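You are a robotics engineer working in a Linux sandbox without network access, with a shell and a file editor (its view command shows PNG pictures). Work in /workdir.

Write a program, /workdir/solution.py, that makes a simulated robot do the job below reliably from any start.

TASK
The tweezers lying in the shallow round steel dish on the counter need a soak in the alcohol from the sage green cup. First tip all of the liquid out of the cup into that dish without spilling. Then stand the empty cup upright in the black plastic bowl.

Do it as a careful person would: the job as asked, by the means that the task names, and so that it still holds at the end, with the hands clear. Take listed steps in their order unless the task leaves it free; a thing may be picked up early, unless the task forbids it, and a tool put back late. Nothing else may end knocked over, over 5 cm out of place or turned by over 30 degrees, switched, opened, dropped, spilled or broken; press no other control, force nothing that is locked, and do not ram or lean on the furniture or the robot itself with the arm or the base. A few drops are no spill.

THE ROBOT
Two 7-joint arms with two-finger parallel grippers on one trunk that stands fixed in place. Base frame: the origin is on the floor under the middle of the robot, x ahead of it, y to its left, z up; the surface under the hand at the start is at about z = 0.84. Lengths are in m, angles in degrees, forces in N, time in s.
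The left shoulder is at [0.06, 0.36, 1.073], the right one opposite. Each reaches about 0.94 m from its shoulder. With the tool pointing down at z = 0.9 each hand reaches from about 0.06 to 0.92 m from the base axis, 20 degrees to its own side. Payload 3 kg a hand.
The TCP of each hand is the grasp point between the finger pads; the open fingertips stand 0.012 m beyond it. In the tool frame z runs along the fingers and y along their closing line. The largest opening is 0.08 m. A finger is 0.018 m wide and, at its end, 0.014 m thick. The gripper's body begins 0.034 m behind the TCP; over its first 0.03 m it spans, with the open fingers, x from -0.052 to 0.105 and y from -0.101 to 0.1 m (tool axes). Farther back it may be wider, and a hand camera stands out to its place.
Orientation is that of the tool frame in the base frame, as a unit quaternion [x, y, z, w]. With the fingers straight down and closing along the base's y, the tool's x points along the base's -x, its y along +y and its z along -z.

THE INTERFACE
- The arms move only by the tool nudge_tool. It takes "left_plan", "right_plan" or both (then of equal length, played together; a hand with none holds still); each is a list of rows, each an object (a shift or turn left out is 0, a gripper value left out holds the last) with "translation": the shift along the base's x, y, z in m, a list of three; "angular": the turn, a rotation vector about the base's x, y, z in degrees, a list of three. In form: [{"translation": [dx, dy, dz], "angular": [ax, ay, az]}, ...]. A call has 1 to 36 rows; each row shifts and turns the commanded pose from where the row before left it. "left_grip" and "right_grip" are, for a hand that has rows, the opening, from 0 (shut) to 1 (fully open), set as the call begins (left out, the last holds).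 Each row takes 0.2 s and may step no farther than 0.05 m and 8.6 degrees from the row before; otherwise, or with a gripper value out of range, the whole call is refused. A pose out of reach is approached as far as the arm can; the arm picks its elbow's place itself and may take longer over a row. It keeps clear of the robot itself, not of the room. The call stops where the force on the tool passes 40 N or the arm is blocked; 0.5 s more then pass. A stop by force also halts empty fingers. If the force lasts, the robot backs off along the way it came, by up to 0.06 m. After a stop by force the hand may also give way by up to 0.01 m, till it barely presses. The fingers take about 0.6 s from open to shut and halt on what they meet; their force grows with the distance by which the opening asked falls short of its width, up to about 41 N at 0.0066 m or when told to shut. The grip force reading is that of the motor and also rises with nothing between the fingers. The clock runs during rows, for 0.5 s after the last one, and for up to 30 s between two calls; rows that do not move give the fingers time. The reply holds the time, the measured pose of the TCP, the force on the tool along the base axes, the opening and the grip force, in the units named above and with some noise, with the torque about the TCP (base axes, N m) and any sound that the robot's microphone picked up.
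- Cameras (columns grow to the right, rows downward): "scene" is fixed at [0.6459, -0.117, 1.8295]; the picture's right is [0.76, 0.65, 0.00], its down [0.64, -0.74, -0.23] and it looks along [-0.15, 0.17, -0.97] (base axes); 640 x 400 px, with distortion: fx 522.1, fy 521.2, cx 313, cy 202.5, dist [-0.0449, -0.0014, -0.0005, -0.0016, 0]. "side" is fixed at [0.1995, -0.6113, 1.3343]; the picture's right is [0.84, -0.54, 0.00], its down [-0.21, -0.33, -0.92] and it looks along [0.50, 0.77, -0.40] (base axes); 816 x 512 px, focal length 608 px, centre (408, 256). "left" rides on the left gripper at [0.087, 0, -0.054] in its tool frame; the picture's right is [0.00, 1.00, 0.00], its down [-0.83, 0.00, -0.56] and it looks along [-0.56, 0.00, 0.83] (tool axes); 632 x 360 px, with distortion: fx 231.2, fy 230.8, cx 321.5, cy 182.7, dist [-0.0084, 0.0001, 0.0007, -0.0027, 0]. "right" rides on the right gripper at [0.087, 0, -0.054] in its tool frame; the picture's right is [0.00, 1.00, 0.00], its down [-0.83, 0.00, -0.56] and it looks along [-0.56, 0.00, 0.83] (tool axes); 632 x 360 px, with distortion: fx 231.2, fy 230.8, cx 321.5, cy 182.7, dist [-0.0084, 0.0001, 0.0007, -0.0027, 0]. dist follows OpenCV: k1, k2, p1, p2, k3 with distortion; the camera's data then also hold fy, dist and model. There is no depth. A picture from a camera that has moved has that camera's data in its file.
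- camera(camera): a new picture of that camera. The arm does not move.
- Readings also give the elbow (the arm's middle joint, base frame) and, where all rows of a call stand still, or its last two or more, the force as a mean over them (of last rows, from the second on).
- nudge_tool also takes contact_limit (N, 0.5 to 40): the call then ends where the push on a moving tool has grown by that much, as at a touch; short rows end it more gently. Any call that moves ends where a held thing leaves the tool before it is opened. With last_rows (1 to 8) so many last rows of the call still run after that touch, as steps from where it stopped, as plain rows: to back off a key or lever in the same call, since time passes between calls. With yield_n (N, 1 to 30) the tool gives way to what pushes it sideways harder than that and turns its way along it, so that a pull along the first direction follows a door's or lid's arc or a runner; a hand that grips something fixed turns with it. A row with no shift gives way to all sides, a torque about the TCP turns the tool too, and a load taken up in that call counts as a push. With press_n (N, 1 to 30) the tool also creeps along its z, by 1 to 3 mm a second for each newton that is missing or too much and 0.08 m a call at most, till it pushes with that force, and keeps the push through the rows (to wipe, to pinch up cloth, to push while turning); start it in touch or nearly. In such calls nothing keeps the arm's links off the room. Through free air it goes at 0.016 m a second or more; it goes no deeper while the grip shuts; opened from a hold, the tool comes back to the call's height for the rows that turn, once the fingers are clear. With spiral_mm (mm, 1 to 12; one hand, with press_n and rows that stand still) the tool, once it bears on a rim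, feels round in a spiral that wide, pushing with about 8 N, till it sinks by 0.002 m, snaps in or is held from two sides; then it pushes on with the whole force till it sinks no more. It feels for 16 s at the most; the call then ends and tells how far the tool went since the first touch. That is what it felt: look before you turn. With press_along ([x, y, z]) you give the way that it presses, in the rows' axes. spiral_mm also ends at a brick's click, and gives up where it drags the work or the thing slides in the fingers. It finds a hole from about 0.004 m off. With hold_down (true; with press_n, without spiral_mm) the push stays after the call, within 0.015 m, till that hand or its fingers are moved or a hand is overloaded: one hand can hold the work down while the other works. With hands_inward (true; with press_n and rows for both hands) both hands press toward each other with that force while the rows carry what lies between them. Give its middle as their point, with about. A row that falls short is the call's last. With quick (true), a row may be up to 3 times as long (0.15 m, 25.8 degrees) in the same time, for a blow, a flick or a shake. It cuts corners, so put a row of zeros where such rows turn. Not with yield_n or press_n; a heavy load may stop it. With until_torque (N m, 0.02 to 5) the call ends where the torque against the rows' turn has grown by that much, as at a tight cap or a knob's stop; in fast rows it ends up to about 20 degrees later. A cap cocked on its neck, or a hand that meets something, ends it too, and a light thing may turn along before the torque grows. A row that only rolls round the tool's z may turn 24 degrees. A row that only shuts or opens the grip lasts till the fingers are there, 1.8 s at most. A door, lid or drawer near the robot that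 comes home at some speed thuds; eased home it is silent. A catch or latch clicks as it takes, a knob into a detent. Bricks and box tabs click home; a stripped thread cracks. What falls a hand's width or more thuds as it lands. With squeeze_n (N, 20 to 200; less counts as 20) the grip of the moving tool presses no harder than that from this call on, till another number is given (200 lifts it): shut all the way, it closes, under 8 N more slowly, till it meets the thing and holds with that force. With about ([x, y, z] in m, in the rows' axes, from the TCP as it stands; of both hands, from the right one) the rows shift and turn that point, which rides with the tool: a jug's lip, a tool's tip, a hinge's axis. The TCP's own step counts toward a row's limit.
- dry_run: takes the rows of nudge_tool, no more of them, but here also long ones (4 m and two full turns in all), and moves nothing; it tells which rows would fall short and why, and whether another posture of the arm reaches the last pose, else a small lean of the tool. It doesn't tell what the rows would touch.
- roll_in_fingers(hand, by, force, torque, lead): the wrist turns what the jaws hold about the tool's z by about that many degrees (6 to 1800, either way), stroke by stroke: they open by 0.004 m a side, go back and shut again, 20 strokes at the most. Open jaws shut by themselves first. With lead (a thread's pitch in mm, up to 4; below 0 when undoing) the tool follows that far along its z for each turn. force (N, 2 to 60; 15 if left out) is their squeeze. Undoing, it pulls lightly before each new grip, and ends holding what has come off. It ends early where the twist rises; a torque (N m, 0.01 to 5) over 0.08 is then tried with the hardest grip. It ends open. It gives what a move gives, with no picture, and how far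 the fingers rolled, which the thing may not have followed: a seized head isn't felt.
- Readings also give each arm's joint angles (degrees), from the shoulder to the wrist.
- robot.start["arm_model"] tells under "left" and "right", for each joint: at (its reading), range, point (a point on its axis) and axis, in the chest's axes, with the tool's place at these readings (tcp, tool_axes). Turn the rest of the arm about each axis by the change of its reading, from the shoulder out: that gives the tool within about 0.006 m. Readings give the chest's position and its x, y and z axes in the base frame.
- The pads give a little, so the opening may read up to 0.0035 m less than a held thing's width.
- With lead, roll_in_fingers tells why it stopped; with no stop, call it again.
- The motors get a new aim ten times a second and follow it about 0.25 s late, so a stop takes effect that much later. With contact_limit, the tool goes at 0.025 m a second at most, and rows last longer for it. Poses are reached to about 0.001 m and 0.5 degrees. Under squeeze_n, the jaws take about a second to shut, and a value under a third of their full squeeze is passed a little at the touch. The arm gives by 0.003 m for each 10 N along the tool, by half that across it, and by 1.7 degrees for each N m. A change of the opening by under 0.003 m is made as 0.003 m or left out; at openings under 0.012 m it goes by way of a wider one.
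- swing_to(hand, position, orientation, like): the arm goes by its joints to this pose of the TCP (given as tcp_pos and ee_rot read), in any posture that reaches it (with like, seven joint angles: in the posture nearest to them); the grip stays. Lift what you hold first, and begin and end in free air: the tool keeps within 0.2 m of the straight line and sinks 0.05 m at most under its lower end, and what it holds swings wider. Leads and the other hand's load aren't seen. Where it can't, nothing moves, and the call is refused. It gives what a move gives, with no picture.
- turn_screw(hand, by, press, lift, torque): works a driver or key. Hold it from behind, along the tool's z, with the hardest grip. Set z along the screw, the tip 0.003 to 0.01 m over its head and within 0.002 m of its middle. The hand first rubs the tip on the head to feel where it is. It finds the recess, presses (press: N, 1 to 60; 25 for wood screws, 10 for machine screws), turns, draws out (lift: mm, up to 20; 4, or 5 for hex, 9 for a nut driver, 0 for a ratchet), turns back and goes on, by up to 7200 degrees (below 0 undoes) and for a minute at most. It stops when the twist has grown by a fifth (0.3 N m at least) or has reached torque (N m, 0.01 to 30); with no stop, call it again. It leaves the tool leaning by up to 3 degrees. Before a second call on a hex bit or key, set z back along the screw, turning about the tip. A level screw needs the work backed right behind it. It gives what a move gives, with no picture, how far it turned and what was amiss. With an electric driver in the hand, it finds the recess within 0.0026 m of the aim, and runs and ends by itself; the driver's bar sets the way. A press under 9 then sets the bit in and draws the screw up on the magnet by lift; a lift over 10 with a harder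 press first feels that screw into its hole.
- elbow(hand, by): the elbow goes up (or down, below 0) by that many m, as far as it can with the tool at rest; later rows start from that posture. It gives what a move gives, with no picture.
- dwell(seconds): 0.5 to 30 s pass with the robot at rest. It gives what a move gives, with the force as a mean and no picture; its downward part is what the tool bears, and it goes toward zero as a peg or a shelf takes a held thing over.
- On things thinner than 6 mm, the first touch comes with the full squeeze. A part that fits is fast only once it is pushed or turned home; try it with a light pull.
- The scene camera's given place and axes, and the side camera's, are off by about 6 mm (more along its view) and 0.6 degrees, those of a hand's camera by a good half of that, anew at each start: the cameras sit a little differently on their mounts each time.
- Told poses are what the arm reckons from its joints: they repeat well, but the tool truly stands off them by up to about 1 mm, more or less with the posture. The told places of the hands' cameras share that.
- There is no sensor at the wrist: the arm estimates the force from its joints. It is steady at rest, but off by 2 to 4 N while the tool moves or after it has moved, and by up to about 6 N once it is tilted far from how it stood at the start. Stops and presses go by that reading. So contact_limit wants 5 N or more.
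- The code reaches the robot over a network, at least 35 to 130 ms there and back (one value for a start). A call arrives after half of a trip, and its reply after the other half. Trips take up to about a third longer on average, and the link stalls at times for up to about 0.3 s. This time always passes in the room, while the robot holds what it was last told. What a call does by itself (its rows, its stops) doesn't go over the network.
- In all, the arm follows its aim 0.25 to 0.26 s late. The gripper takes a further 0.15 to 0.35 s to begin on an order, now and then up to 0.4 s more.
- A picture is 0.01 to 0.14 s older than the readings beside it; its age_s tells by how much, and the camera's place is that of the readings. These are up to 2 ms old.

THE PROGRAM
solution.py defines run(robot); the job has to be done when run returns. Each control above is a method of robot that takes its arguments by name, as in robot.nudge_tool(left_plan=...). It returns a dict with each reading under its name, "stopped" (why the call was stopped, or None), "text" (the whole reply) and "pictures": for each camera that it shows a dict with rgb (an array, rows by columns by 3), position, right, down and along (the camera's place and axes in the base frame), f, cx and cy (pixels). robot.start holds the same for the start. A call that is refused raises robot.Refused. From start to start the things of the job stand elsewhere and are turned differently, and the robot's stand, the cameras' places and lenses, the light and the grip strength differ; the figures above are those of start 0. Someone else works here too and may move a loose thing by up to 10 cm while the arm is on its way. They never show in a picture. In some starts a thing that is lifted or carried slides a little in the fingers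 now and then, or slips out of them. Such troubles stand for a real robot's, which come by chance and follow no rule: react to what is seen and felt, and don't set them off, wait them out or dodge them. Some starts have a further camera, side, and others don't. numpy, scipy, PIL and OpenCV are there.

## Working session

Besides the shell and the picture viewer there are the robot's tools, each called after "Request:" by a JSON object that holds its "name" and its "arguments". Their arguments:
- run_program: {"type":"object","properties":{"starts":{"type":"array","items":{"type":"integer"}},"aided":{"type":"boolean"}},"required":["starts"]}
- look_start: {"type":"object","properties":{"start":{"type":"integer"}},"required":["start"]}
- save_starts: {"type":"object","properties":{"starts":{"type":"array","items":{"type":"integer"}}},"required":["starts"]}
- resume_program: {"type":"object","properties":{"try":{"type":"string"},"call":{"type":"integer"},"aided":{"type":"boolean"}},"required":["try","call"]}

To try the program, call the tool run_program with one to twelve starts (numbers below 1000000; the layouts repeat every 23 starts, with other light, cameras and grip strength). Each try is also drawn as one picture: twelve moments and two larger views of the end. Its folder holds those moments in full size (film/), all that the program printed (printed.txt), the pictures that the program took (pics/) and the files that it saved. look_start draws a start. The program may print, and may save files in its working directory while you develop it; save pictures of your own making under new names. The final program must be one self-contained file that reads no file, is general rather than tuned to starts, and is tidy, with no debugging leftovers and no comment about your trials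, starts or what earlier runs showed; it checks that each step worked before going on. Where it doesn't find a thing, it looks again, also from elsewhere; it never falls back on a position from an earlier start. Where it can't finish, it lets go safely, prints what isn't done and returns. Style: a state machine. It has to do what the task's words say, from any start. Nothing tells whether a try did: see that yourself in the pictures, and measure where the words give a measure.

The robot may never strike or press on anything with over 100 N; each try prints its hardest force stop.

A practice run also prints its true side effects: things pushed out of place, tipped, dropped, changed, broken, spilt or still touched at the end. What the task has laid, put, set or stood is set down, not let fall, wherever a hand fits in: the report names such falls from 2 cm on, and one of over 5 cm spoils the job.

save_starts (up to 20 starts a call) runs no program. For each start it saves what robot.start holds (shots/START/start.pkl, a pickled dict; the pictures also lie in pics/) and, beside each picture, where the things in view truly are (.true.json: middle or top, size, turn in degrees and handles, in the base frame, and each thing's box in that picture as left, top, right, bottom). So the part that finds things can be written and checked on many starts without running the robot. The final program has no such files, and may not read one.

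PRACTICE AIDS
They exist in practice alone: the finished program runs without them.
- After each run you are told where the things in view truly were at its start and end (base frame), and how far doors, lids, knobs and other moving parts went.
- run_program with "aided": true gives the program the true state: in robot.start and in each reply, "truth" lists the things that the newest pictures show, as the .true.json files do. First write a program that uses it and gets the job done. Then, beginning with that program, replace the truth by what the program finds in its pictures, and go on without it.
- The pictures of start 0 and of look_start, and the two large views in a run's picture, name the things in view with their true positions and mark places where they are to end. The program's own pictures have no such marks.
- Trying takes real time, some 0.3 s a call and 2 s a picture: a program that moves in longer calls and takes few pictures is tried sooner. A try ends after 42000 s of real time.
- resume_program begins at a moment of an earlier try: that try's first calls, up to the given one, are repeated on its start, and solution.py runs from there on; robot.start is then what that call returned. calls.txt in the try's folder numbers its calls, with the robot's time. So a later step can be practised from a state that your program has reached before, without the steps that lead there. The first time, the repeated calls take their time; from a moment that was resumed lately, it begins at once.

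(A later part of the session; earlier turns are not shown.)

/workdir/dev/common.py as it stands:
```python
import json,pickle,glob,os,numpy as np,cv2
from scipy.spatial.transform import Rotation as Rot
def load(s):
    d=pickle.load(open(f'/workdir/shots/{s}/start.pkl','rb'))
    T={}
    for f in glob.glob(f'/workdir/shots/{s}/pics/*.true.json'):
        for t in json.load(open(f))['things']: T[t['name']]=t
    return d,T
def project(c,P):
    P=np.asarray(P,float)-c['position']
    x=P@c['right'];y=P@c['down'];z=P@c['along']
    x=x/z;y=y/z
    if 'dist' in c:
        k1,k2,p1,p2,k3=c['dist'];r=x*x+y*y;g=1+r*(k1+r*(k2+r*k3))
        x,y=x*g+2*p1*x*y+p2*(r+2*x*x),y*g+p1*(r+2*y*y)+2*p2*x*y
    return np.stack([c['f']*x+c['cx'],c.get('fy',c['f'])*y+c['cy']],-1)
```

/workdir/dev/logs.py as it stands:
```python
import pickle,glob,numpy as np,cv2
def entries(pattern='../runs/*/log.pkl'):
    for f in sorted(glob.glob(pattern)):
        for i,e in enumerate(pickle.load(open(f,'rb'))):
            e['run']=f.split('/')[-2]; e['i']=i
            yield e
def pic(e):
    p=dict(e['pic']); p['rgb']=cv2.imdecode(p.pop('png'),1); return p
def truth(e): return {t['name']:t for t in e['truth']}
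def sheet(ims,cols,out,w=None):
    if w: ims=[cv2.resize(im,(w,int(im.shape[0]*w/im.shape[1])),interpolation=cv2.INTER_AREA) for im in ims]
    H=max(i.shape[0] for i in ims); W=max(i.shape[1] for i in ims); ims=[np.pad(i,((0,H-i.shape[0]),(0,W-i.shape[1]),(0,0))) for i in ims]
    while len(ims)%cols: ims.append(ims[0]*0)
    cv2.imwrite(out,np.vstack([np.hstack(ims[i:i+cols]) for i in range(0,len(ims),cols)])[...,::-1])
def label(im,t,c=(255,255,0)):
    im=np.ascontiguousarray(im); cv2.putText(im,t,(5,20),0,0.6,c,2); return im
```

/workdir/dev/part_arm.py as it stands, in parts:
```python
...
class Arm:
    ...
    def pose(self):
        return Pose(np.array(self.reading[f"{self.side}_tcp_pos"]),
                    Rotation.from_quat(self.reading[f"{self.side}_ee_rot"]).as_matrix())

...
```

```bash
cd /workdir/dev; python - <<'EOF'
from common import *
d,T=load(3); m=d['arm_model']['left']; print({k:(v if k in('tcp','tool_axes','at') else '..') for k,v in m.items()}, d['left_tcp_pos'], d['chest position'], d['chest axes'], d['left_joint angles'])
import numpy as np
A=np.array([np.r_[load(s)[0]['chest position'],np.ravel(load(s)[0]['chest axes'])] for s in range(0,32,3)]); print(A.min(0),A.max(0))
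print(sorted({tuple(load(s)[0]['left_ee_rot']) for s in range(32)}), sorted({load(s)[1]['sage tool cup']['foot_top_z'][0] for s in range(32)}))
EOF
mkdir -p old; cp part_*.py old/
cat > p1_head.py <<'EOF'
"""Tip the sage cup's liquid into the steel dish, then stand the cup in the black bowl.

The three things are found in the pictures as round rims of known size and material. One hand
takes the cup under its rim, with the hand camera looking into it, carries it low over the
counter, tips it about its lip in one steady motion and sets it down in the bowl. A state machine
runs the steps; each looks before it acts and checks what came of it.
"""

from collections import namedtuple
from enum import Enum

import cv2
import numpy as np
from scipy.spatial.transform import Rotation

UP = np.array([0.0, 0.0, 1.0])
COUNTER = 0.84

# Outer radius, radii of the rim's visible edges, height, height of the inner floor, radius with
# any handle, and the shares of its material inside the rim at which a fit begins and ends to count.
Shape = namedtuple("Shape", "name rim edges height floor extent filling")
CUP = Shape("cup", 0.026, (0.0257, 0.0227), 0.085, 0.005, 0.026, (0.1, 0.35))
DISH = Shape("dish", 0.0565, (0.0558,), 0.032, 0.004, 0.058, (0.4, 0.7))
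BOWL = Shape("bowl", 0.0545, (0.0545,), 0.057, 0.004, 0.082, (0.2, 0.5))

Pose = namedtuple("Pose", "p R")


# ---------------------------------------------------------------- geometry

def unit(v):
    return v / np.linalg.norm(v)


def distance(a, b):
    return np.linalg.norm(np.subtract(a, b), axis=-1)


def degrees_between(a, b):
    return np.degrees(np.arccos(np.clip(a @ b, -1, 1)))


def toward(heading):
    return np.array([np.cos(heading), np.sin(heading)])


def ramp(value, low, high):
    return np.clip((value - low) / (high - low), 0, 1)


def turn(vector):
    """Rotation matrix of a rotation vector in radians."""
    return cv2.Rodrigues(np.asarray(vector, float))[0]


def turn_between(start, end):
    """Rotation vector, in base axes, that takes one orientation to another."""
    return Rotation.from_matrix(end @ start.T).as_rotvec()


def blend(a, b, share):
    return Pose(a.p + share * (b.p - a.p), turn(share * turn_between(a.R, b.R)) @ a.R)


def line(a, b, steps=6):
    return [blend(a, b, share) for share in np.linspace(0, 1, steps + 1)[1:]]


def placed(points, pose):
    """Base-frame places of points given in the tool's frame."""
    return points @ pose.R.T + pose.p


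def raised(pose, by):
    return Pose(pose.p + by * UP, pose.R)


def orientation(up_in_tool, heading):
    """The tool's orientation with this tool direction upright and its z on this heading."""
    ahead = unit(UP - up_in_tool[2] * up_in_tool)
    level = np.r_[toward(heading), 0.0]
    in_base = np.column_stack([level, np.cross(UP, level), UP])
    return in_base @ np.array([ahead, np.cross(up_in_tool, ahead), up_in_tool])


def lattice(*spans):
    return np.stack(np.meshgrid(*(np.linspace(*s) for s in spans)), -1).reshape(-1, len(spans))


def sheet(middle, axes, reach, step):
    """A flat grid of points about a middle, out to `reach` along each of two axes."""
    a, b = (np.arange(-count, count + 1) * step for count in np.ceil(np.ones(2) * reach / step))
    return middle + a[:, None, None] * axes[0] + b[None, :, None] * axes[1]


class Grip:
    """How the cup sits in the hand: the middle of its rim and its axis, in tool axes."""

    def __init__(self, rim, axis):
        self.rim, self.axis = rim, axis
        self.ahead = unit(UP - axis[2] * axis)
        self.left = np.cross(axis, self.ahead)
        self.foot = rim - CUP.height * axis
        ring = rim + CUP.rim * self.spoke(np.linspace(0, 2 * np.pi, 24, endpoint=False))
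        self.points = np.vstack([ring - down * axis for down in np.linspace(0, CUP.height, 25)])

    @classmethod
    def leaning(cls, lean, depth, short):
        """The fingers lean from the cup's axis and pinch its wall `depth` under the rim."""
        sine, cosine = np.sin(np.radians(lean)), np.cos(np.radians(lean))
        axis, ahead = np.array([sine, 0.0, -cosine]), np.array([cosine, 0.0, sine])
        return cls(depth * axis + short * ahead, axis)

    def spoke(self, angle):
        return np.multiply.outer(np.cos(angle), self.ahead) + np.multiply.outer(np.sin(angle), self.left)

    def differs(self, other):
        return distance(self.rim, other.rim) > 0.004 or degrees_between(self.axis, other.axis) > 6

    def upright(self, spot, heading, foot=0.0):
        """The tool's pose with the cup upright, its foot this high over a spot of the counter."""
        R = orientation(self.axis, heading)
        return Pose(np.r_[spot, COUNTER + foot] - R @ self.foot, R)


USUAL_GRIP = Grip.leaning(50, depth=0.017, short=0.002)
EOF
cat > p2_eye.py <<'EOF'


# ---------------------------------------------------------------- seeing

WORK_MIDDLE, WORK_REACH = np.array([0.77, 0.0]), np.array([0.28, 0.52])
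LEVEL = np.eye(3)[:2]

# The outline of an open finger's black pad as the hand camera sees it, in tool axes.
PAD_OUTLINE = np.array([[0.009, 0.0381, 0.0097], [0.009, 0.0489, 0.0098], [0.009, 0.0485, -0.0052],
                        [-0.009, 0.0483, -0.0047], [-0.009, 0.0402, -0.0046]])
# Corners of a finger in tool axes, with y counted from its pad's face.
FINGER = np.array([(x, y, z) for x in (-0.011, 0.011) for y, z in (
    (0, 0.013), (0.015, 0.013), (0.03, -0.015), (0.034, -0.036), (0.012, -0.036), (0, -0.012))])

Sighting = namedtuple("Sighting", "spot fit seen")


class View:
    """A picture with its camera's data, its edges, and its colours against the counter's."""

    def __init__(self, picture):
        self.camera = picture
        self.position = np.array(picture["position"])
        self.axes = np.array([picture[key] for key in ("right", "down", "along")])
        tone = np.log(cv2.GaussianBlur(picture["rgb"].astype(np.float32), (0, 0), 0.7) + 8)
        self.free = np.zeros(tone.shape[:2], np.uint8)
        self.free[2:-4, 2:-2] = 1

        across, down = (cv2.Sobel(tone, -1, *order, scale=1 / 8) for order in ((1, 0), (0, 1)))
        products = (across * across, across * down, down * down)
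        edges = cv2.GaussianBlur(np.dstack([product.mean(2) for product in products]), (0, 0), 0.7)
        self.edges = edges / (edges[..., :1] + edges[..., 2:] + 0.025 ** 2)

        pixels = self.project(sheet(np.r_[WORK_MIDDLE, COUNTER], LEVEL, WORK_REACH - 0.06, 0.008))
        counter = resample(tone, pixels)[resample(self.free, pixels) > 0]
        self.tone = tone - np.median(counter if len(counter) > 50 else tone.reshape(-1, 3), axis=0)

    def project(self, points):
        camera = self.camera
        x, y, depth = np.moveaxis((points - self.position) @ self.axes.T, -1, 0)
        x, y = (np.clip(v / np.maximum(depth, 1e-4), -2.0, 2.0) for v in (x, y))
        k1, k2, p1, p2, k3 = camera.get("dist", [0] * 5)
        r2 = x * x + y * y
        gain = 1 + r2 * (k1 + r2 * (k2 + r2 * k3))
        x, y = (x * gain + 2 * p1 * x * y + p2 * (r2 + 2 * x * x),
                y * gain + 2 * p2 * x * y + p1 * (r2 + 2 * y * y))
        pixels = np.stack([camera["f"] * x + camera["cx"],
                           camera.get("fy", camera["f"]) * y + camera["cy"]], -1)
        return np.where(depth[..., None] > 0, pixels, -1000).astype(np.float32)

    def hide(self, body):
        """Leave out the part of the picture that a body, given by its points, covers."""
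        outline = cv2.convexHull(self.project(body).astype(np.int32))
        cv2.fillConvexPoly(self.free, outline, 0)
        cv2.polylines(self.free, [outline], True, 0, 12)

    def lightness(self, points):
        return resample(self.tone[..., 1], self.project(points))

    def material(self, shape):
        """How much each pixel looks like what the shape is made of, from 0 to 1."""
        red, green, blue = np.moveaxis(self.tone, -1, 0)
        if shape is CUP:
            return ramp(np.minimum(green - red, green - blue), 0.0, 0.05)
        black = ramp(green, -1.2, -1.8)
        if shape is BOWL:
            return black
        return (1 - black) * ramp(np.maximum(np.abs(green - red), np.abs(green - blue)), 0.3, 0.15)

    def circles(self, points, radii, step):
        """For circles about each of a sheet's points: the share of them that runs along edges,
        and the share that is in sight."""
        pixels = self.project(points)
        free = resample(self.free, pixels).astype(np.float32)
        xx, xy, yy = np.moveaxis(resample(self.edges, pixels), -1, 0)
        (ax, ay), (bx, by) = (np.moveaxis(np.gradient(pixels, axis=i), -1, 0) for i in (0, 1))
        aa = ax * ax * xx + 2 * ax * ay * xy + ay * ay * yy
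        bb = bx * bx * xx + 2 * bx * by * xy + by * by * yy
        ab = ax * bx * xx + (ax * by + ay * bx) * xy + ay * by * yy
        strength = free * (xx + yy) / (aa + bb + 1e-9)

        away, bearing = polar(max(radii), step)
        ring = sum(np.maximum(0, 1 - np.abs(away - radius) / step) for radius in radii)
        ring /= ring.sum()
        along = (summed((aa - bb) * strength, ring * np.cos(2 * bearing))
                 + summed(2 * ab * strength, ring * np.sin(2 * bearing)))
        return along, summed(free, ring)

    def rims(self, shape, points, step):
        """As `circles`, for a shape's rim, which counts only with its material inside."""
        along, seen = self.circles(points, shape.edges, step)
        pixels = self.project(points)
        free = resample(self.free, pixels).astype(np.float32)
        away, _ = polar(shape.rim, step)
        band = (away > 0.7 * shape.rim) & (away < 0.96 * shape.rim)
        filled = summed(free * resample(self.material(shape), pixels), band) / (summed(free, band) + 1)
        return along * ramp(filled, *shape.filling), seen


def resample(image, pixels):
    return cv2.remap(image, pixels, None, cv2.INTER_LINEAR)


def summed(image, kernel):
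    return cv2.filter2D(image, -1, kernel.astype(np.float32), borderType=cv2.BORDER_CONSTANT)


def polar(radius, step):
    span = int(radius / step) + 2
    a, b = np.mgrid[-span:span + 1, -span:span + 1] * step
    return np.hypot(a, b), np.arctan2(b, a)


def peak(scores, allowed):
    return np.unravel_index(np.argmax(np.where(allowed, scores, -1)), scores.shape)


def search(views, shape, middle=WORK_MIDDLE, reach=WORK_REACH, misses=()):
    """Where the views together show the shape best, and about how many of them show it there.
    Each earlier miss at a spot counts as one view against it."""
    points = sheet(np.r_[middle, COUNTER + shape.height], LEVEL, reach + shape.rim, 0.002)
    slack = cv2.getStructuringElement(cv2.MORPH_ELLIPSE, (9, 9))
    votes = np.zeros(points.shape[:2])
    for view in views:
        share, seen = view.rims(shape, points, 0.002)
        vote = ramp(share / np.maximum(seen, 0.55), 0.35, 0.8).astype(np.float32)
        votes += cv2.GaussianBlur(cv2.dilate(vote, slack), (0, 0), 1.5)
    for spot in misses:
        votes -= distance(points[..., :2], spot) < 0.03
    best = peak(votes, (np.abs(points[..., :2] - middle) < reach).all(-1))
    return points[best][:2], votes[best]


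def sight(view, shape, spot, foot=0.0):
    """The shape's exact place near a spot, how well it fits, and how much of it is in sight."""
    points = sheet(np.r_[spot, COUNTER + foot + shape.height], LEVEL, shape.rim + 0.024, 0.001)
    share, seen = view.rims(shape, points, 0.001)
    fit = share / np.maximum(seen, 0.35)
    best = peak(fit, distance(points[..., :2], spot) < 0.02)
    return Sighting(points[best][:2], fit[best], seen[best])


def circle_near(view, middle, axes, radii, reach):
    """The share of the best circle in a plane that runs along edges, and its middle."""
    points = sheet(middle, axes, max(radii) + reach + 0.003, 0.0006)
    along, _ = view.circles(points, radii, 0.0006)
    best = peak(along, distance(points, middle) < reach)
    return along[best], points[best]


def cup_in_hand(view, pose, expected):
    """How the cup sits in the hand, from the size and place of its rim and from its floor, or
    None if it is not about where it is expected."""
    axis, axes = pose.R @ expected.axis, np.array([expected.ahead, expected.left]) @ pose.R.T
    rim = placed(expected.rim, pose)
    for drops, reach in ((np.arange(-0.008, 0.03, 0.002), 0.012), (np.arange(-3, 4) * 0.0005, 0.002)):
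        fit, rim = max((circle_near(view, rim - drop * axis, axes, CUP.edges, reach) for drop in drops),
                       key=lambda found: found[0])
    if fit < 0.35:
        return None
    fit, floor = circle_near(view, rim - (CUP.height - CUP.floor) * axis, axes, CUP.edges[1:], 0.02)
    if fit > 0.4:
        axis = unit(rim - floor)
    return Grip((rim - pose.p) @ pose.R, axis @ pose.R)


def looks_empty(view, pose, grip):
    """Whether the held cup's floor shows black against its wall; liquid over it makes it grey."""
    spokes = grip.spoke(np.linspace(0, 2 * np.pi, 24, endpoint=False))
    floor = grip.foot + CUP.floor * grip.axis + np.linspace(0.003, 0.018, 6)[:, None, None] * spokes
    wall = grip.rim + CUP.edges[1] * spokes - np.linspace(0.005, 0.02, 4)[:, None, None] * grip.axis
    floor, wall = view.lightness(placed(floor, pose)), view.lightness(placed(wall, pose))
    return np.percentile(floor, 20) < np.median(wall) - 0.85


def mount_error(view, pose):
    """By how much a hand camera sits off its told place, in tool axes, from where it sees the
    open pads; None if they don't show clearly."""
    outline = np.vstack([np.linspace(a, b, 7)[1:-1] for a, b in zip(PAD_OUTLINE, PAD_OUTLINE[1:])])
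    outward = 0.07 * (outline - PAD_OUTLINE.mean(0))
    sides = [np.vstack([side, side * [1, -1, 1]]) for side in (outline + outward, outline - outward)]
    best = np.zeros(3)
    for reach, count in ((0.012, 25), (0.001, 9)):
        shifts = best + lattice(*[(-reach, reach, count)] * 3)
        outside, inside = (view.lightness(placed(side - shifts[:, None], pose)) for side in sides)
        contrast = np.clip(outside - inside, -0.6, 0.6).mean(1)
        best = shifts[contrast.argmax()]
    return best if contrast.max() > 0.45 else None


class Eyes:
    """Takes pictures and makes views of them, with each hand camera's mount corrected."""

    def __init__(self, robot, arms):
        self.robot = robot
        self.arms = {arm.side: arm for arm in arms}
        self.cameras = list(robot.start["pictures"])
        self.mounts = dict.fromkeys(self.arms)

    def view(self, camera):
        view = View(self.robot.camera(camera=camera)["pictures"][camera])
        if camera in self.arms:
            arm = self.arms[camera]
            if self.mounts[camera] is None and arm.gap > 0.078:
                self.mounts[camera] = mount_error(view, arm.pose)
            if self.mounts[camera] is not None:
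                view.position += arm.pose.R @ self.mounts[camera]
        return view

    def hide_hand(self, view, arm):
        for side in (1, -1):
            view.hide(placed((FINGER + [0, arm.gap / 2, 0]) * [1, side, 1], arm.pose))
        if arm.grip:
            view.hide(placed(arm.grip.points, arm.pose))

    def views(self, but=None):
        """New views from all cameras but one."""
        views = {camera: self.view(camera) for camera in self.cameras if camera != but}
        for camera in views.keys() & self.arms.keys():
            self.hide_hand(views[camera], self.arms[camera])
        return list(views.values())
EOF
cat > ev.py <<'EOF'
import sys,time
exec(open('p1_head.py').read()+open('p2_eye.py').read())
import logs,common
NAMES={CUP:'sage tool cup',DISH:'steel instrument dish',BOWL:'black tint bowl'}
def tplace(T,shape):
    t=T.get(NAMES[shape])
    if not t: return None
    c=np.array(t['centre'][:2])
    if shape is BOWL: y=np.radians(t['yaw']); c=c-0.0115*np.array([np.cos(y),np.sin(y)])
    return c
def handview(p,pose,gap):
    v=View(p); m=mount_error(v,pose)
    if m is not None: v.position+=pose.R@m
    for s in(1,-1): v.hide(placed((FINGER+[0,gap/2,0])*[1,s,1],pose))
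    return v
def start_views(s):
    d,T=common.load(s); V={}
    for c,p in d['pictures'].items():
        V[c]=handview(p,Pose(np.array(d[c+'_tcp_pos']),Rotation.from_quat(d[c+'_ee_rot']).as_matrix()),0.08) if c in('left','right') else View(p)
    return V,T
EOF
cat > e1.py <<'EOF'
from ev import *
np.set_printoptions(linewidth=200,suppress=True,precision=2)
rows={}
for s in range(32):
    V,T=start_views(s)
    for name,vs in(('all',list(V.values())),('noside',[v for c,v in V.items() if c!='side'])):
      for shape in(CUP,DISH,BOWL):
        tp=tplace(T,shape); sp,vote=search(vs,shape); f,fv=search(vs,shape,misses=[tp]*5)
        rows.setdefault((shape.name,name),[]).append((s,distance(sp,tp)*1000,vote,fv,*f))
for k,r in rows.items():
    r=np.array(r); print(k,'err',np.percentile(r[:,1],[50,90,100]),'votes',np.percentile(r[:,2],[0,10,50]),'false',np.percentile(r[:,3],[50,90,100]),r[r[:,3].argmax()])
rows={}
for e in logs.entries('../runs/0[01][584]_*/log.pkl'):
    if e['cam']!='scene' or e['tag']=='start': continue
    v=View(logs.pic(e)); T=logs.truth(e)
    for shape in(DISH,BOWL):
        tp=tplace(T,shape)
        if tp is None: continue
        f,fv=search([v],shape,tp,0.12,misses=[tp]*5); sp,vote=search([v],shape,tp,0.025)
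        rows.setdefault((shape.name,e['tag']),[]).append((vote,fv))
for k,r in rows.items():
    r=np.array(r); print(k,len(r),'true',np.percentile(r[:,0],[10,50,90]),'false',np.percentile(r[:,1],[50,90,100]))
EOF
time python e1.py
```

```text
{'at': [3.26, -15.8, 3.43, 111.72, 0.94, 84.09, 6.47], 'range': '..', 'point': '..', 'axis': '..', 'slides': '..', 'tcp': [0.5281, 0.3003, 0.1617], 'tool_axes': [[-1.0, -0.0001, 0.0006], [-0.0001, 1.0, 0.0], [-0.0006, 0.0, -1.0]]} [0.5279, 0.3004, 1.2346] [0.0001, -0.0, 1.0729] [[1.0, 0.0, 0.0], [0.0, 1.0, 0.0], [0.0, 0.0, 1.0]] [3.3, -15.8, 3.4, 111.7, 0.9, 84.1, 6.5]
[-1.0000e-04 -1.0000e-04  1.0729e+00  1.0000e+00  0.0000e+00  0.0000e+00
  0.0000e+00  1.0000e+00  0.0000e+00  0.0000e+00  0.0000e+00  1.0000e+00] [1.0000e-04 1.0000e-04 1.0731e+00 1.0000e+00 0.0000e+00 0.0000e+00
 0.0000e+00 1.0000e+00 0.0000e+00 0.0000e+00 0.0000e+00 1.0000e+00]
[(-0.001, 1.0, 0.0, -0.001), (-0.001, 1.0, 0.0, 0.0), (-0.001, 1.0, 0.0, 0.001), (-0.001, 1.0, 0.001, 0.001), (0.0, 1.0, -0.001, 0.0), (0.0, 1.0, -0.001, 0.001), (0.0, 1.0, 0.0, -0.001), (0.0, 1.0, 0.0, 0.0), (0.0, 1.0, 0.0, 0.001), (0.001, 1.0, 0.0, -0.001), (0.001, 1.0, 0.0, 0.0), (0.001, 1.0, 0.001, 0.0)] [0.84]
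('cup', 'all') err [ 3.86  7.79 10.05] votes [1.99 2.96 3.74] false [0.46 0.98 1.01] [1.   4.12 1.99 1.01 0.95 0.16]
('dish', 'all') err [ 4.24  8.44 13.42] votes [2.73 3.09 3.77] false [1.43 1.94 2.28] [ 1.   13.42  2.95  2.28  0.78  0.03]
('bowl', 'all') err [3.7  7.27 9.92] votes [2.5  2.79 3.55] false [0.52 0.92 1.08] [27.    9.92  3.85  1.08  0.64 -0.33]
('cup', 'noside') err [ 3.8   7.81 10.05] votes [1.65 2.   2.99] false [0.25 0.64 0.97] [12.   10.05  2.53  0.97  0.62  0.23]
('dish', 'noside') err [ 4.    6.32 12.  ] votes [1.73 2.65 2.95] false [1.27 1.67 1.88] [12.   12.    2.68  1.88  0.77  0.12]
('bowl', 'noside') err [2.77 5.61 9.92] votes [1.71 2.   2.76] false [0.46 0.84 1.05] [27.    9.92  2.86  1.05  0.64 -0.33]
('dish', 'high') 25 true [0.5 1.  1. ] false [0.72 0.99 1.  ]
('bowl', 'high') 25 true [1. 1. 1.] false [0.47 0.84 0.98]
('dish', 'lift2') 4 true [0.83 0.95 1.  ] false [0.9  0.96 0.98]
('bowl', 'lift2') 4 true [0.64 0.99 1.  ] false [0.44 0.83 0.98]
('dish', 'over') 29 true [0.17 0.44 0.72] false [0.36 0.62 1.  ]
('bowl', 'over') 29 true [0. 1. 1.] false [0.24 0.67 0.98]
('dish', 'short') 25 true [0.84 1.   1.  ] false [0.64 0.98 1.  ]
('bowl', 'short') 25 true [0.   0.   0.99] false [0.   0.33 0.98]
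('dish', 'overbowl') 3 true [0.71 1.   1.  ] false [0.95 0.95 0.96]
('bowl', 'overbowl') 3 true [0.   0.   0.07] false [0.   0.04 0.05]
('dish', 'end') 23 true [0.85 1.   1.  ] false [0.64 0.99 1.  ]
('bowl', 'end') 23 true [0.   0.39 1.  ] false [0.01 0.47 0.52]
('dish', 'lost') 1 true [1. 1. 1.] false [1. 1. 1.]
('bowl', 'lost') 1 true [1. 1. 1.] false [0.28 0.28 0.28]
real	1m34.501s
user	1m36.089s
sys	0m1.761s
```

```bash
cd /workdir/dev && cat p1_head.py && cat p2_eye.py
```

```text
"""Tip the sage cup's liquid into the steel dish, then stand the cup in the black bowl.

The three things are found in the pictures as round rims of known size and material. One hand
takes the cup under its rim, with the hand camera looking into it, carries it low over the
counter, tips it about its lip in one steady motion and sets it down in the bowl. A state machine
runs the steps; each looks before it acts and checks what came of it.
"""

from collections import namedtuple
from enum import Enum

import cv2
import numpy as np
from scipy.spatial.transform import Rotation

UP = np.array([0.0, 0.0, 1.0])
COUNTER = 0.84

# Outer radius, radii of the rim's visible edges, height, height of the inner floor, radius with
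# any handle, and the shares of its material inside the rim at which a fit begins and ends to count.
Shape = namedtuple("Shape", "name rim edges height floor extent filling")
CUP = Shape("cup", 0.026, (0.0257, 0.0227), 0.085, 0.005, 0.026, (0.1, 0.35))
DISH = Shape("dish", 0.0565, (0.0558,), 0.032, 0.004, 0.058, (0.4, 0.7))
BOWL = Shape("bowl", 0.0545, (0.0545,), 0.057, 0.004, 0.082, (0.2, 0.5))

Pose = namedtuple("Pose", "p R")


# ---------------------------------------------------------------- geometry

def unit(v):
    return v / np.linalg.norm(v)


def distance(a, b):
    return np.linalg.norm(np.subtract(a, b), axis=-1)


def degrees_between(a, b):
    return np.degrees(np.arccos(np.clip(a @ b, -1, 1)))


def toward(heading):
    return np.array([np.cos(heading), np.sin(heading)])


def ramp(value, low, high):
    return np.clip((value - low) / (high - low), 0, 1)


def turn(vector):
    """Rotation matrix of a rotation vector in radians."""
    return cv2.Rodrigues(np.asarray(vector, float))[0]


def turn_between(start, end):
    """Rotation vector, in base axes, that takes one orientation to another."""
    return Rotation.from_matrix(end @ start.T).as_rotvec()


def blend(a, b, share):
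    return Pose(a.p + share * (b.p - a.p), turn(share * turn_between(a.R, b.R)) @ a.R)


def line(a, b, steps=6):
    return [blend(a, b, share) for share in np.linspace(0, 1, steps + 1)[1:]]


def placed(points, pose):
    """Base-frame places of points given in the tool's frame."""
    return points @ pose.R.T + pose.p


def raised(pose, by):
    return Pose(pose.p + by * UP, pose.R)


def orientation(up_in_tool, heading):
    """The tool's orientation with this tool direction upright and its z on this heading."""
    ahead = unit(UP - up_in_tool[2] * up_in_tool)
    level = np.r_[toward(heading), 0.0]
    in_base = np.column_stack([level, np.cross(UP, level), UP])
    return in_base @ np.array([ahead, np.cross(up_in_tool, ahead), up_in_tool])


def lattice(*spans):
    return np.stack(np.meshgrid(*(np.linspace(*s) for s in spans)), -1).reshape(-1, len(spans))


def sheet(middle, axes, reach, step):
    """A flat grid of points about a middle, out to `reach` along each of two axes."""
    a, b = (np.arange(-count, count + 1) * step for count in np.ceil(np.ones(2) * reach / step))
    return middle + a[:, None, None] * axes[0] + b[None, :, None] * axes[1]


class Grip:
    """How the cup sits in the hand: the middle of its rim and its axis, in tool axes."""

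    def __init__(self, rim, axis):
        self.rim, self.axis = rim, axis
        self.ahead = unit(UP - axis[2] * axis)
        self.left = np.cross(axis, self.ahead)
        self.foot = rim - CUP.height * axis
        ring = rim + CUP.rim * self.spoke(np.linspace(0, 2 * np.pi, 24, endpoint=False))
        self.points = np.vstack([ring - down * axis for down in np.linspace(0, CUP.height, 25)])

    @classmethod
    def leaning(cls, lean, depth, short):
        """The fingers lean from the cup's axis and pinch its wall `depth` under the rim."""
        sine, cosine = np.sin(np.radians(lean)), np.cos(np.radians(lean))
        axis, ahead = np.array([sine, 0.0, -cosine]), np.array([cosine, 0.0, sine])
        return cls(depth * axis + short * ahead, axis)

    def spoke(self, angle):
        return np.multiply.outer(np.cos(angle), self.ahead) + np.multiply.outer(np.sin(angle), self.left)

    def differs(self, other):
        return distance(self.rim, other.rim) > 0.004 or degrees_between(self.axis, other.axis) > 6

    def upright(self, spot, heading, foot=0.0):
        """The tool's pose with the cup upright, its foot this high over a spot of the counter."""
        R = orientation(self.axis, heading)
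        return Pose(np.r_[spot, COUNTER + foot] - R @ self.foot, R)


USUAL_GRIP = Grip.leaning(50, depth=0.017, short=0.002)


# ---------------------------------------------------------------- seeing

WORK_MIDDLE, WORK_REACH = np.array([0.77, 0.0]), np.array([0.28, 0.52])
LEVEL = np.eye(3)[:2]

# The outline of an open finger's black pad as the hand camera sees it, in tool axes.
PAD_OUTLINE = np.array([[0.009, 0.0381, 0.0097], [0.009, 0.0489, 0.0098], [0.009, 0.0485, -0.0052],
                        [-0.009, 0.0483, -0.0047], [-0.009, 0.0402, -0.0046]])
# Corners of a finger in tool axes, with y counted from its pad's face.
FINGER = np.array([(x, y, z) for x in (-0.011, 0.011) for y, z in (
    (0, 0.013), (0.015, 0.013), (0.03, -0.015), (0.034, -0.036), (0.012, -0.036), (0, -0.012))])

Sighting = namedtuple("Sighting", "spot fit seen")


class View:
    """A picture with its camera's data, its edges, and its colours against the counter's."""

    def __init__(self, picture):
        self.camera = picture
        self.position = np.array(picture["position"])
        self.axes = np.array([picture[key] for key in ("right", "down", "along")])
        tone = np.log(cv2.GaussianBlur(picture["rgb"].astype(np.float32), (0, 0), 0.7) + 8)
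        self.free = np.zeros(tone.shape[:2], np.uint8)
        self.free[2:-4, 2:-2] = 1

        across, down = (cv2.Sobel(tone, -1, *order, scale=1 / 8) for order in ((1, 0), (0, 1)))
        products = (across * across, across * down, down * down)
        edges = cv2.GaussianBlur(np.dstack([product.mean(2) for product in products]), (0, 0), 0.7)
        self.edges = edges / (edges[..., :1] + edges[..., 2:] + 0.025 ** 2)

        pixels = self.project(sheet(np.r_[WORK_MIDDLE, COUNTER], LEVEL, WORK_REACH - 0.06, 0.008))
        counter = resample(tone, pixels)[resample(self.free, pixels) > 0]
        self.tone = tone - np.median(counter if len(counter) > 50 else tone.reshape(-1, 3), axis=0)

    def project(self, points):
        camera = self.camera
        x, y, depth = np.moveaxis((points - self.position) @ self.axes.T, -1, 0)
        x, y = (np.clip(v / np.maximum(depth, 1e-4), -2.0, 2.0) for v in (x, y))
        k1, k2, p1, p2, k3 = camera.get("dist", [0] * 5)
        r2 = x * x + y * y
        gain = 1 + r2 * (k1 + r2 * (k2 + r2 * k3))
        x, y = (x * gain + 2 * p1 * x * y + p2 * (r2 + 2 * x * x),
                y * gain + 2 * p2 * x * y + p1 * (r2 + 2 * y * y))
        pixels = np.stack([camera["f"] * x + camera["cx"],
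                           camera.get("fy", camera["f"]) * y + camera["cy"]], -1)
        return np.where(depth[..., None] > 0, pixels, -1000).astype(np.float32)

    def hide(self, body):
        """Leave out the part of the picture that a body, given by its points, covers."""
        outline = cv2.convexHull(self.project(body).astype(np.int32))
        cv2.fillConvexPoly(self.free, outline, 0)
        cv2.polylines(self.free, [outline], True, 0, 12)

    def lightness(self, points):
        return resample(self.tone[..., 1], self.project(points))

    def material(self, shape):
        """How much each pixel looks like what the shape is made of, from 0 to 1."""
        red, green, blue = np.moveaxis(self.tone, -1, 0)
        if shape is CUP:
            return ramp(np.minimum(green - red, green - blue), 0.0, 0.05)
        black = ramp(green, -1.2, -1.8)
        if shape is BOWL:
            return black
        return (1 - black) * ramp(np.maximum(np.abs(green - red), np.abs(green - blue)), 0.3, 0.15)

    def circles(self, points, radii, step):
        """For circles about each of a sheet's points: the share of them that runs along edges,
        and the share that is in sight."""
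        pixels = self.project(points)
        free = resample(self.free, pixels).astype(np.float32)
        xx, xy, yy = np.moveaxis(resample(self.edges, pixels), -1, 0)
        (ax, ay), (bx, by) = (np.moveaxis(np.gradient(pixels, axis=i), -1, 0) for i in (0, 1))
        aa = ax * ax * xx + 2 * ax * ay * xy + ay * ay * yy
        bb = bx * bx * xx + 2 * bx * by * xy + by * by * yy
        ab = ax * bx * xx + (ax * by + ay * bx) * xy + ay * by * yy
        strength = free * (xx + yy) / (aa + bb + 1e-9)

        away, bearing = polar(max(radii), step)
        ring = sum(np.maximum(0, 1 - np.abs(away - radius) / step) for radius in radii)
        ring /= ring.sum()
        along = (summed((aa - bb) * strength, ring * np.cos(2 * bearing))
                 + summed(2 * ab * strength, ring * np.sin(2 * bearing)))
        return along, summed(free, ring)

    def rims(self, shape, points, step):
        """As `circles`, for a shape's rim, which counts only with its material inside."""
        along, seen = self.circles(points, shape.edges, step)
        pixels = self.project(points)
        free = resample(self.free, pixels).astype(np.float32)
        away, _ = polar(shape.rim, step)
        band = (away > 0.7 * shape.rim) & (away < 0.96 * shape.rim)
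        filled = summed(free * resample(self.material(shape), pixels), band) / (summed(free, band) + 1)
        return along * ramp(filled, *shape.filling), seen


def resample(image, pixels):
    return cv2.remap(image, pixels, None, cv2.INTER_LINEAR)


def summed(image, kernel):
    return cv2.filter2D(image, -1, kernel.astype(np.float32), borderType=cv2.BORDER_CONSTANT)


def polar(radius, step):
    span = int(radius / step) + 2
    a, b = np.mgrid[-span:span + 1, -span:span + 1] * step
    return np.hypot(a, b), np.arctan2(b, a)


def peak(scores, allowed):
    return np.unravel_index(np.argmax(np.where(allowed, scores, -1)), scores.shape)


def search(views, shape, middle=WORK_MIDDLE, reach=WORK_REACH, misses=()):
    """Where the views together show the shape best, and about how many of them show it there.
    Each earlier miss at a spot counts as one view against it."""
    points = sheet(np.r_[middle, COUNTER + shape.height], LEVEL, reach + shape.rim, 0.002)
    slack = cv2.getStructuringElement(cv2.MORPH_ELLIPSE, (9, 9))
    votes = np.zeros(points.shape[:2])
    for view in views:
        share, seen = view.rims(shape, points, 0.002)
        vote = ramp(share / np.maximum(seen, 0.55), 0.35, 0.8).astype(np.float32)
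        votes += cv2.GaussianBlur(cv2.dilate(vote, slack), (0, 0), 1.5)
    for spot in misses:
        votes -= distance(points[..., :2], spot) < 0.03
    best = peak(votes, (np.abs(points[..., :2] - middle) < reach).all(-1))
    return points[best][:2], votes[best]


def sight(view, shape, spot, foot=0.0):
    """The shape's exact place near a spot, how well it fits, and how much of it is in sight."""
    points = sheet(np.r_[spot, COUNTER + foot + shape.height], LEVEL, shape.rim + 0.024, 0.001)
    share, seen = view.rims(shape, points, 0.001)
    fit = share / np.maximum(seen, 0.35)
    best = peak(fit, distance(points[..., :2], spot) < 0.02)
    return Sighting(points[best][:2], fit[best], seen[best])


def circle_near(view, middle, axes, radii, reach):
    """The share of the best circle in a plane that runs along edges, and its middle."""
    points = sheet(middle, axes, max(radii) + reach + 0.003, 0.0006)
    along, _ = view.circles(points, radii, 0.0006)
    best = peak(along, distance(points, middle) < reach)
    return along[best], points[best]


def cup_in_hand(view, pose, expected):
    """How the cup sits in the hand, from the size and place of its rim and from its floor, or
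    None if it is not about where it is expected."""
    axis, axes = pose.R @ expected.axis, np.array([expected.ahead, expected.left]) @ pose.R.T
    rim = placed(expected.rim, pose)
    for drops, reach in ((np.arange(-0.008, 0.03, 0.002), 0.012), (np.arange(-3, 4) * 0.0005, 0.002)):
        fit, rim = max((circle_near(view, rim - drop * axis, axes, CUP.edges, reach) for drop in drops),
                       key=lambda found: found[0])
    if fit < 0.35:
        return None
    fit, floor = circle_near(view, rim - (CUP.height - CUP.floor) * axis, axes, CUP.edges[1:], 0.02)
    if fit > 0.4:
        axis = unit(rim - floor)
    return Grip((rim - pose.p) @ pose.R, axis @ pose.R)


def looks_empty(view, pose, grip):
    """Whether the held cup's floor shows black against its wall; liquid over it makes it grey."""
    spokes = grip.spoke(np.linspace(0, 2 * np.pi, 24, endpoint=False))
    floor = grip.foot + CUP.floor * grip.axis + np.linspace(0.003, 0.018, 6)[:, None, None] * spokes
    wall = grip.rim + CUP.edges[1] * spokes - np.linspace(0.005, 0.02, 4)[:, None, None] * grip.axis
    floor, wall = view.lightness(placed(floor, pose)), view.lightness(placed(wall, pose))
    return np.percentile(floor, 20) < np.median(wall) - 0.85


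def mount_error(view, pose):
    """By how much a hand camera sits off its told place, in tool axes, from where it sees the
    open pads; None if they don't show clearly."""
    outline = np.vstack([np.linspace(a, b, 7)[1:-1] for a, b in zip(PAD_OUTLINE, PAD_OUTLINE[1:])])
    outward = 0.07 * (outline - PAD_OUTLINE.mean(0))
    sides = [np.vstack([side, side * [1, -1, 1]]) for side in (outline + outward, outline - outward)]
    best = np.zeros(3)
    for reach, count in ((0.012, 25), (0.001, 9)):
        shifts = best + lattice(*[(-reach, reach, count)] * 3)
        outside, inside = (view.lightness(placed(side - shifts[:, None], pose)) for side in sides)
        contrast = np.clip(outside - inside, -0.6, 0.6).mean(1)
        best = shifts[contrast.argmax()]
    return best if contrast.max() > 0.45 else None


class Eyes:
    """Takes pictures and makes views of them, with each hand camera's mount corrected."""

    def __init__(self, robot, arms):
        self.robot = robot
        self.arms = {arm.side: arm for arm in arms}
        self.cameras = list(robot.start["pictures"])
        self.mounts = dict.fromkeys(self.arms)

    def view(self, camera):
        view = View(self.robot.camera(camera=camera)["pictures"][camera])
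        if camera in self.arms:
            arm = self.arms[camera]
            if self.mounts[camera] is None and arm.gap > 0.078:
                self.mounts[camera] = mount_error(view, arm.pose)
            if self.mounts[camera] is not None:
                view.position += arm.pose.R @ self.mounts[camera]
        return view

    def hide_hand(self, view, arm):
        for side in (1, -1):
            view.hide(placed((FINGER + [0, arm.gap / 2, 0]) * [1, side, 1], arm.pose))
        if arm.grip:
            view.hide(placed(arm.grip.points, arm.pose))

    def views(self, but=None):
        """New views from all cameras but one."""
        views = {camera: self.view(camera) for camera in self.cameras if camera != but}
        for camera in views.keys() & self.arms.keys():
            self.hide_hand(views[camera], self.arms[camera])
        return list(views.values())
```

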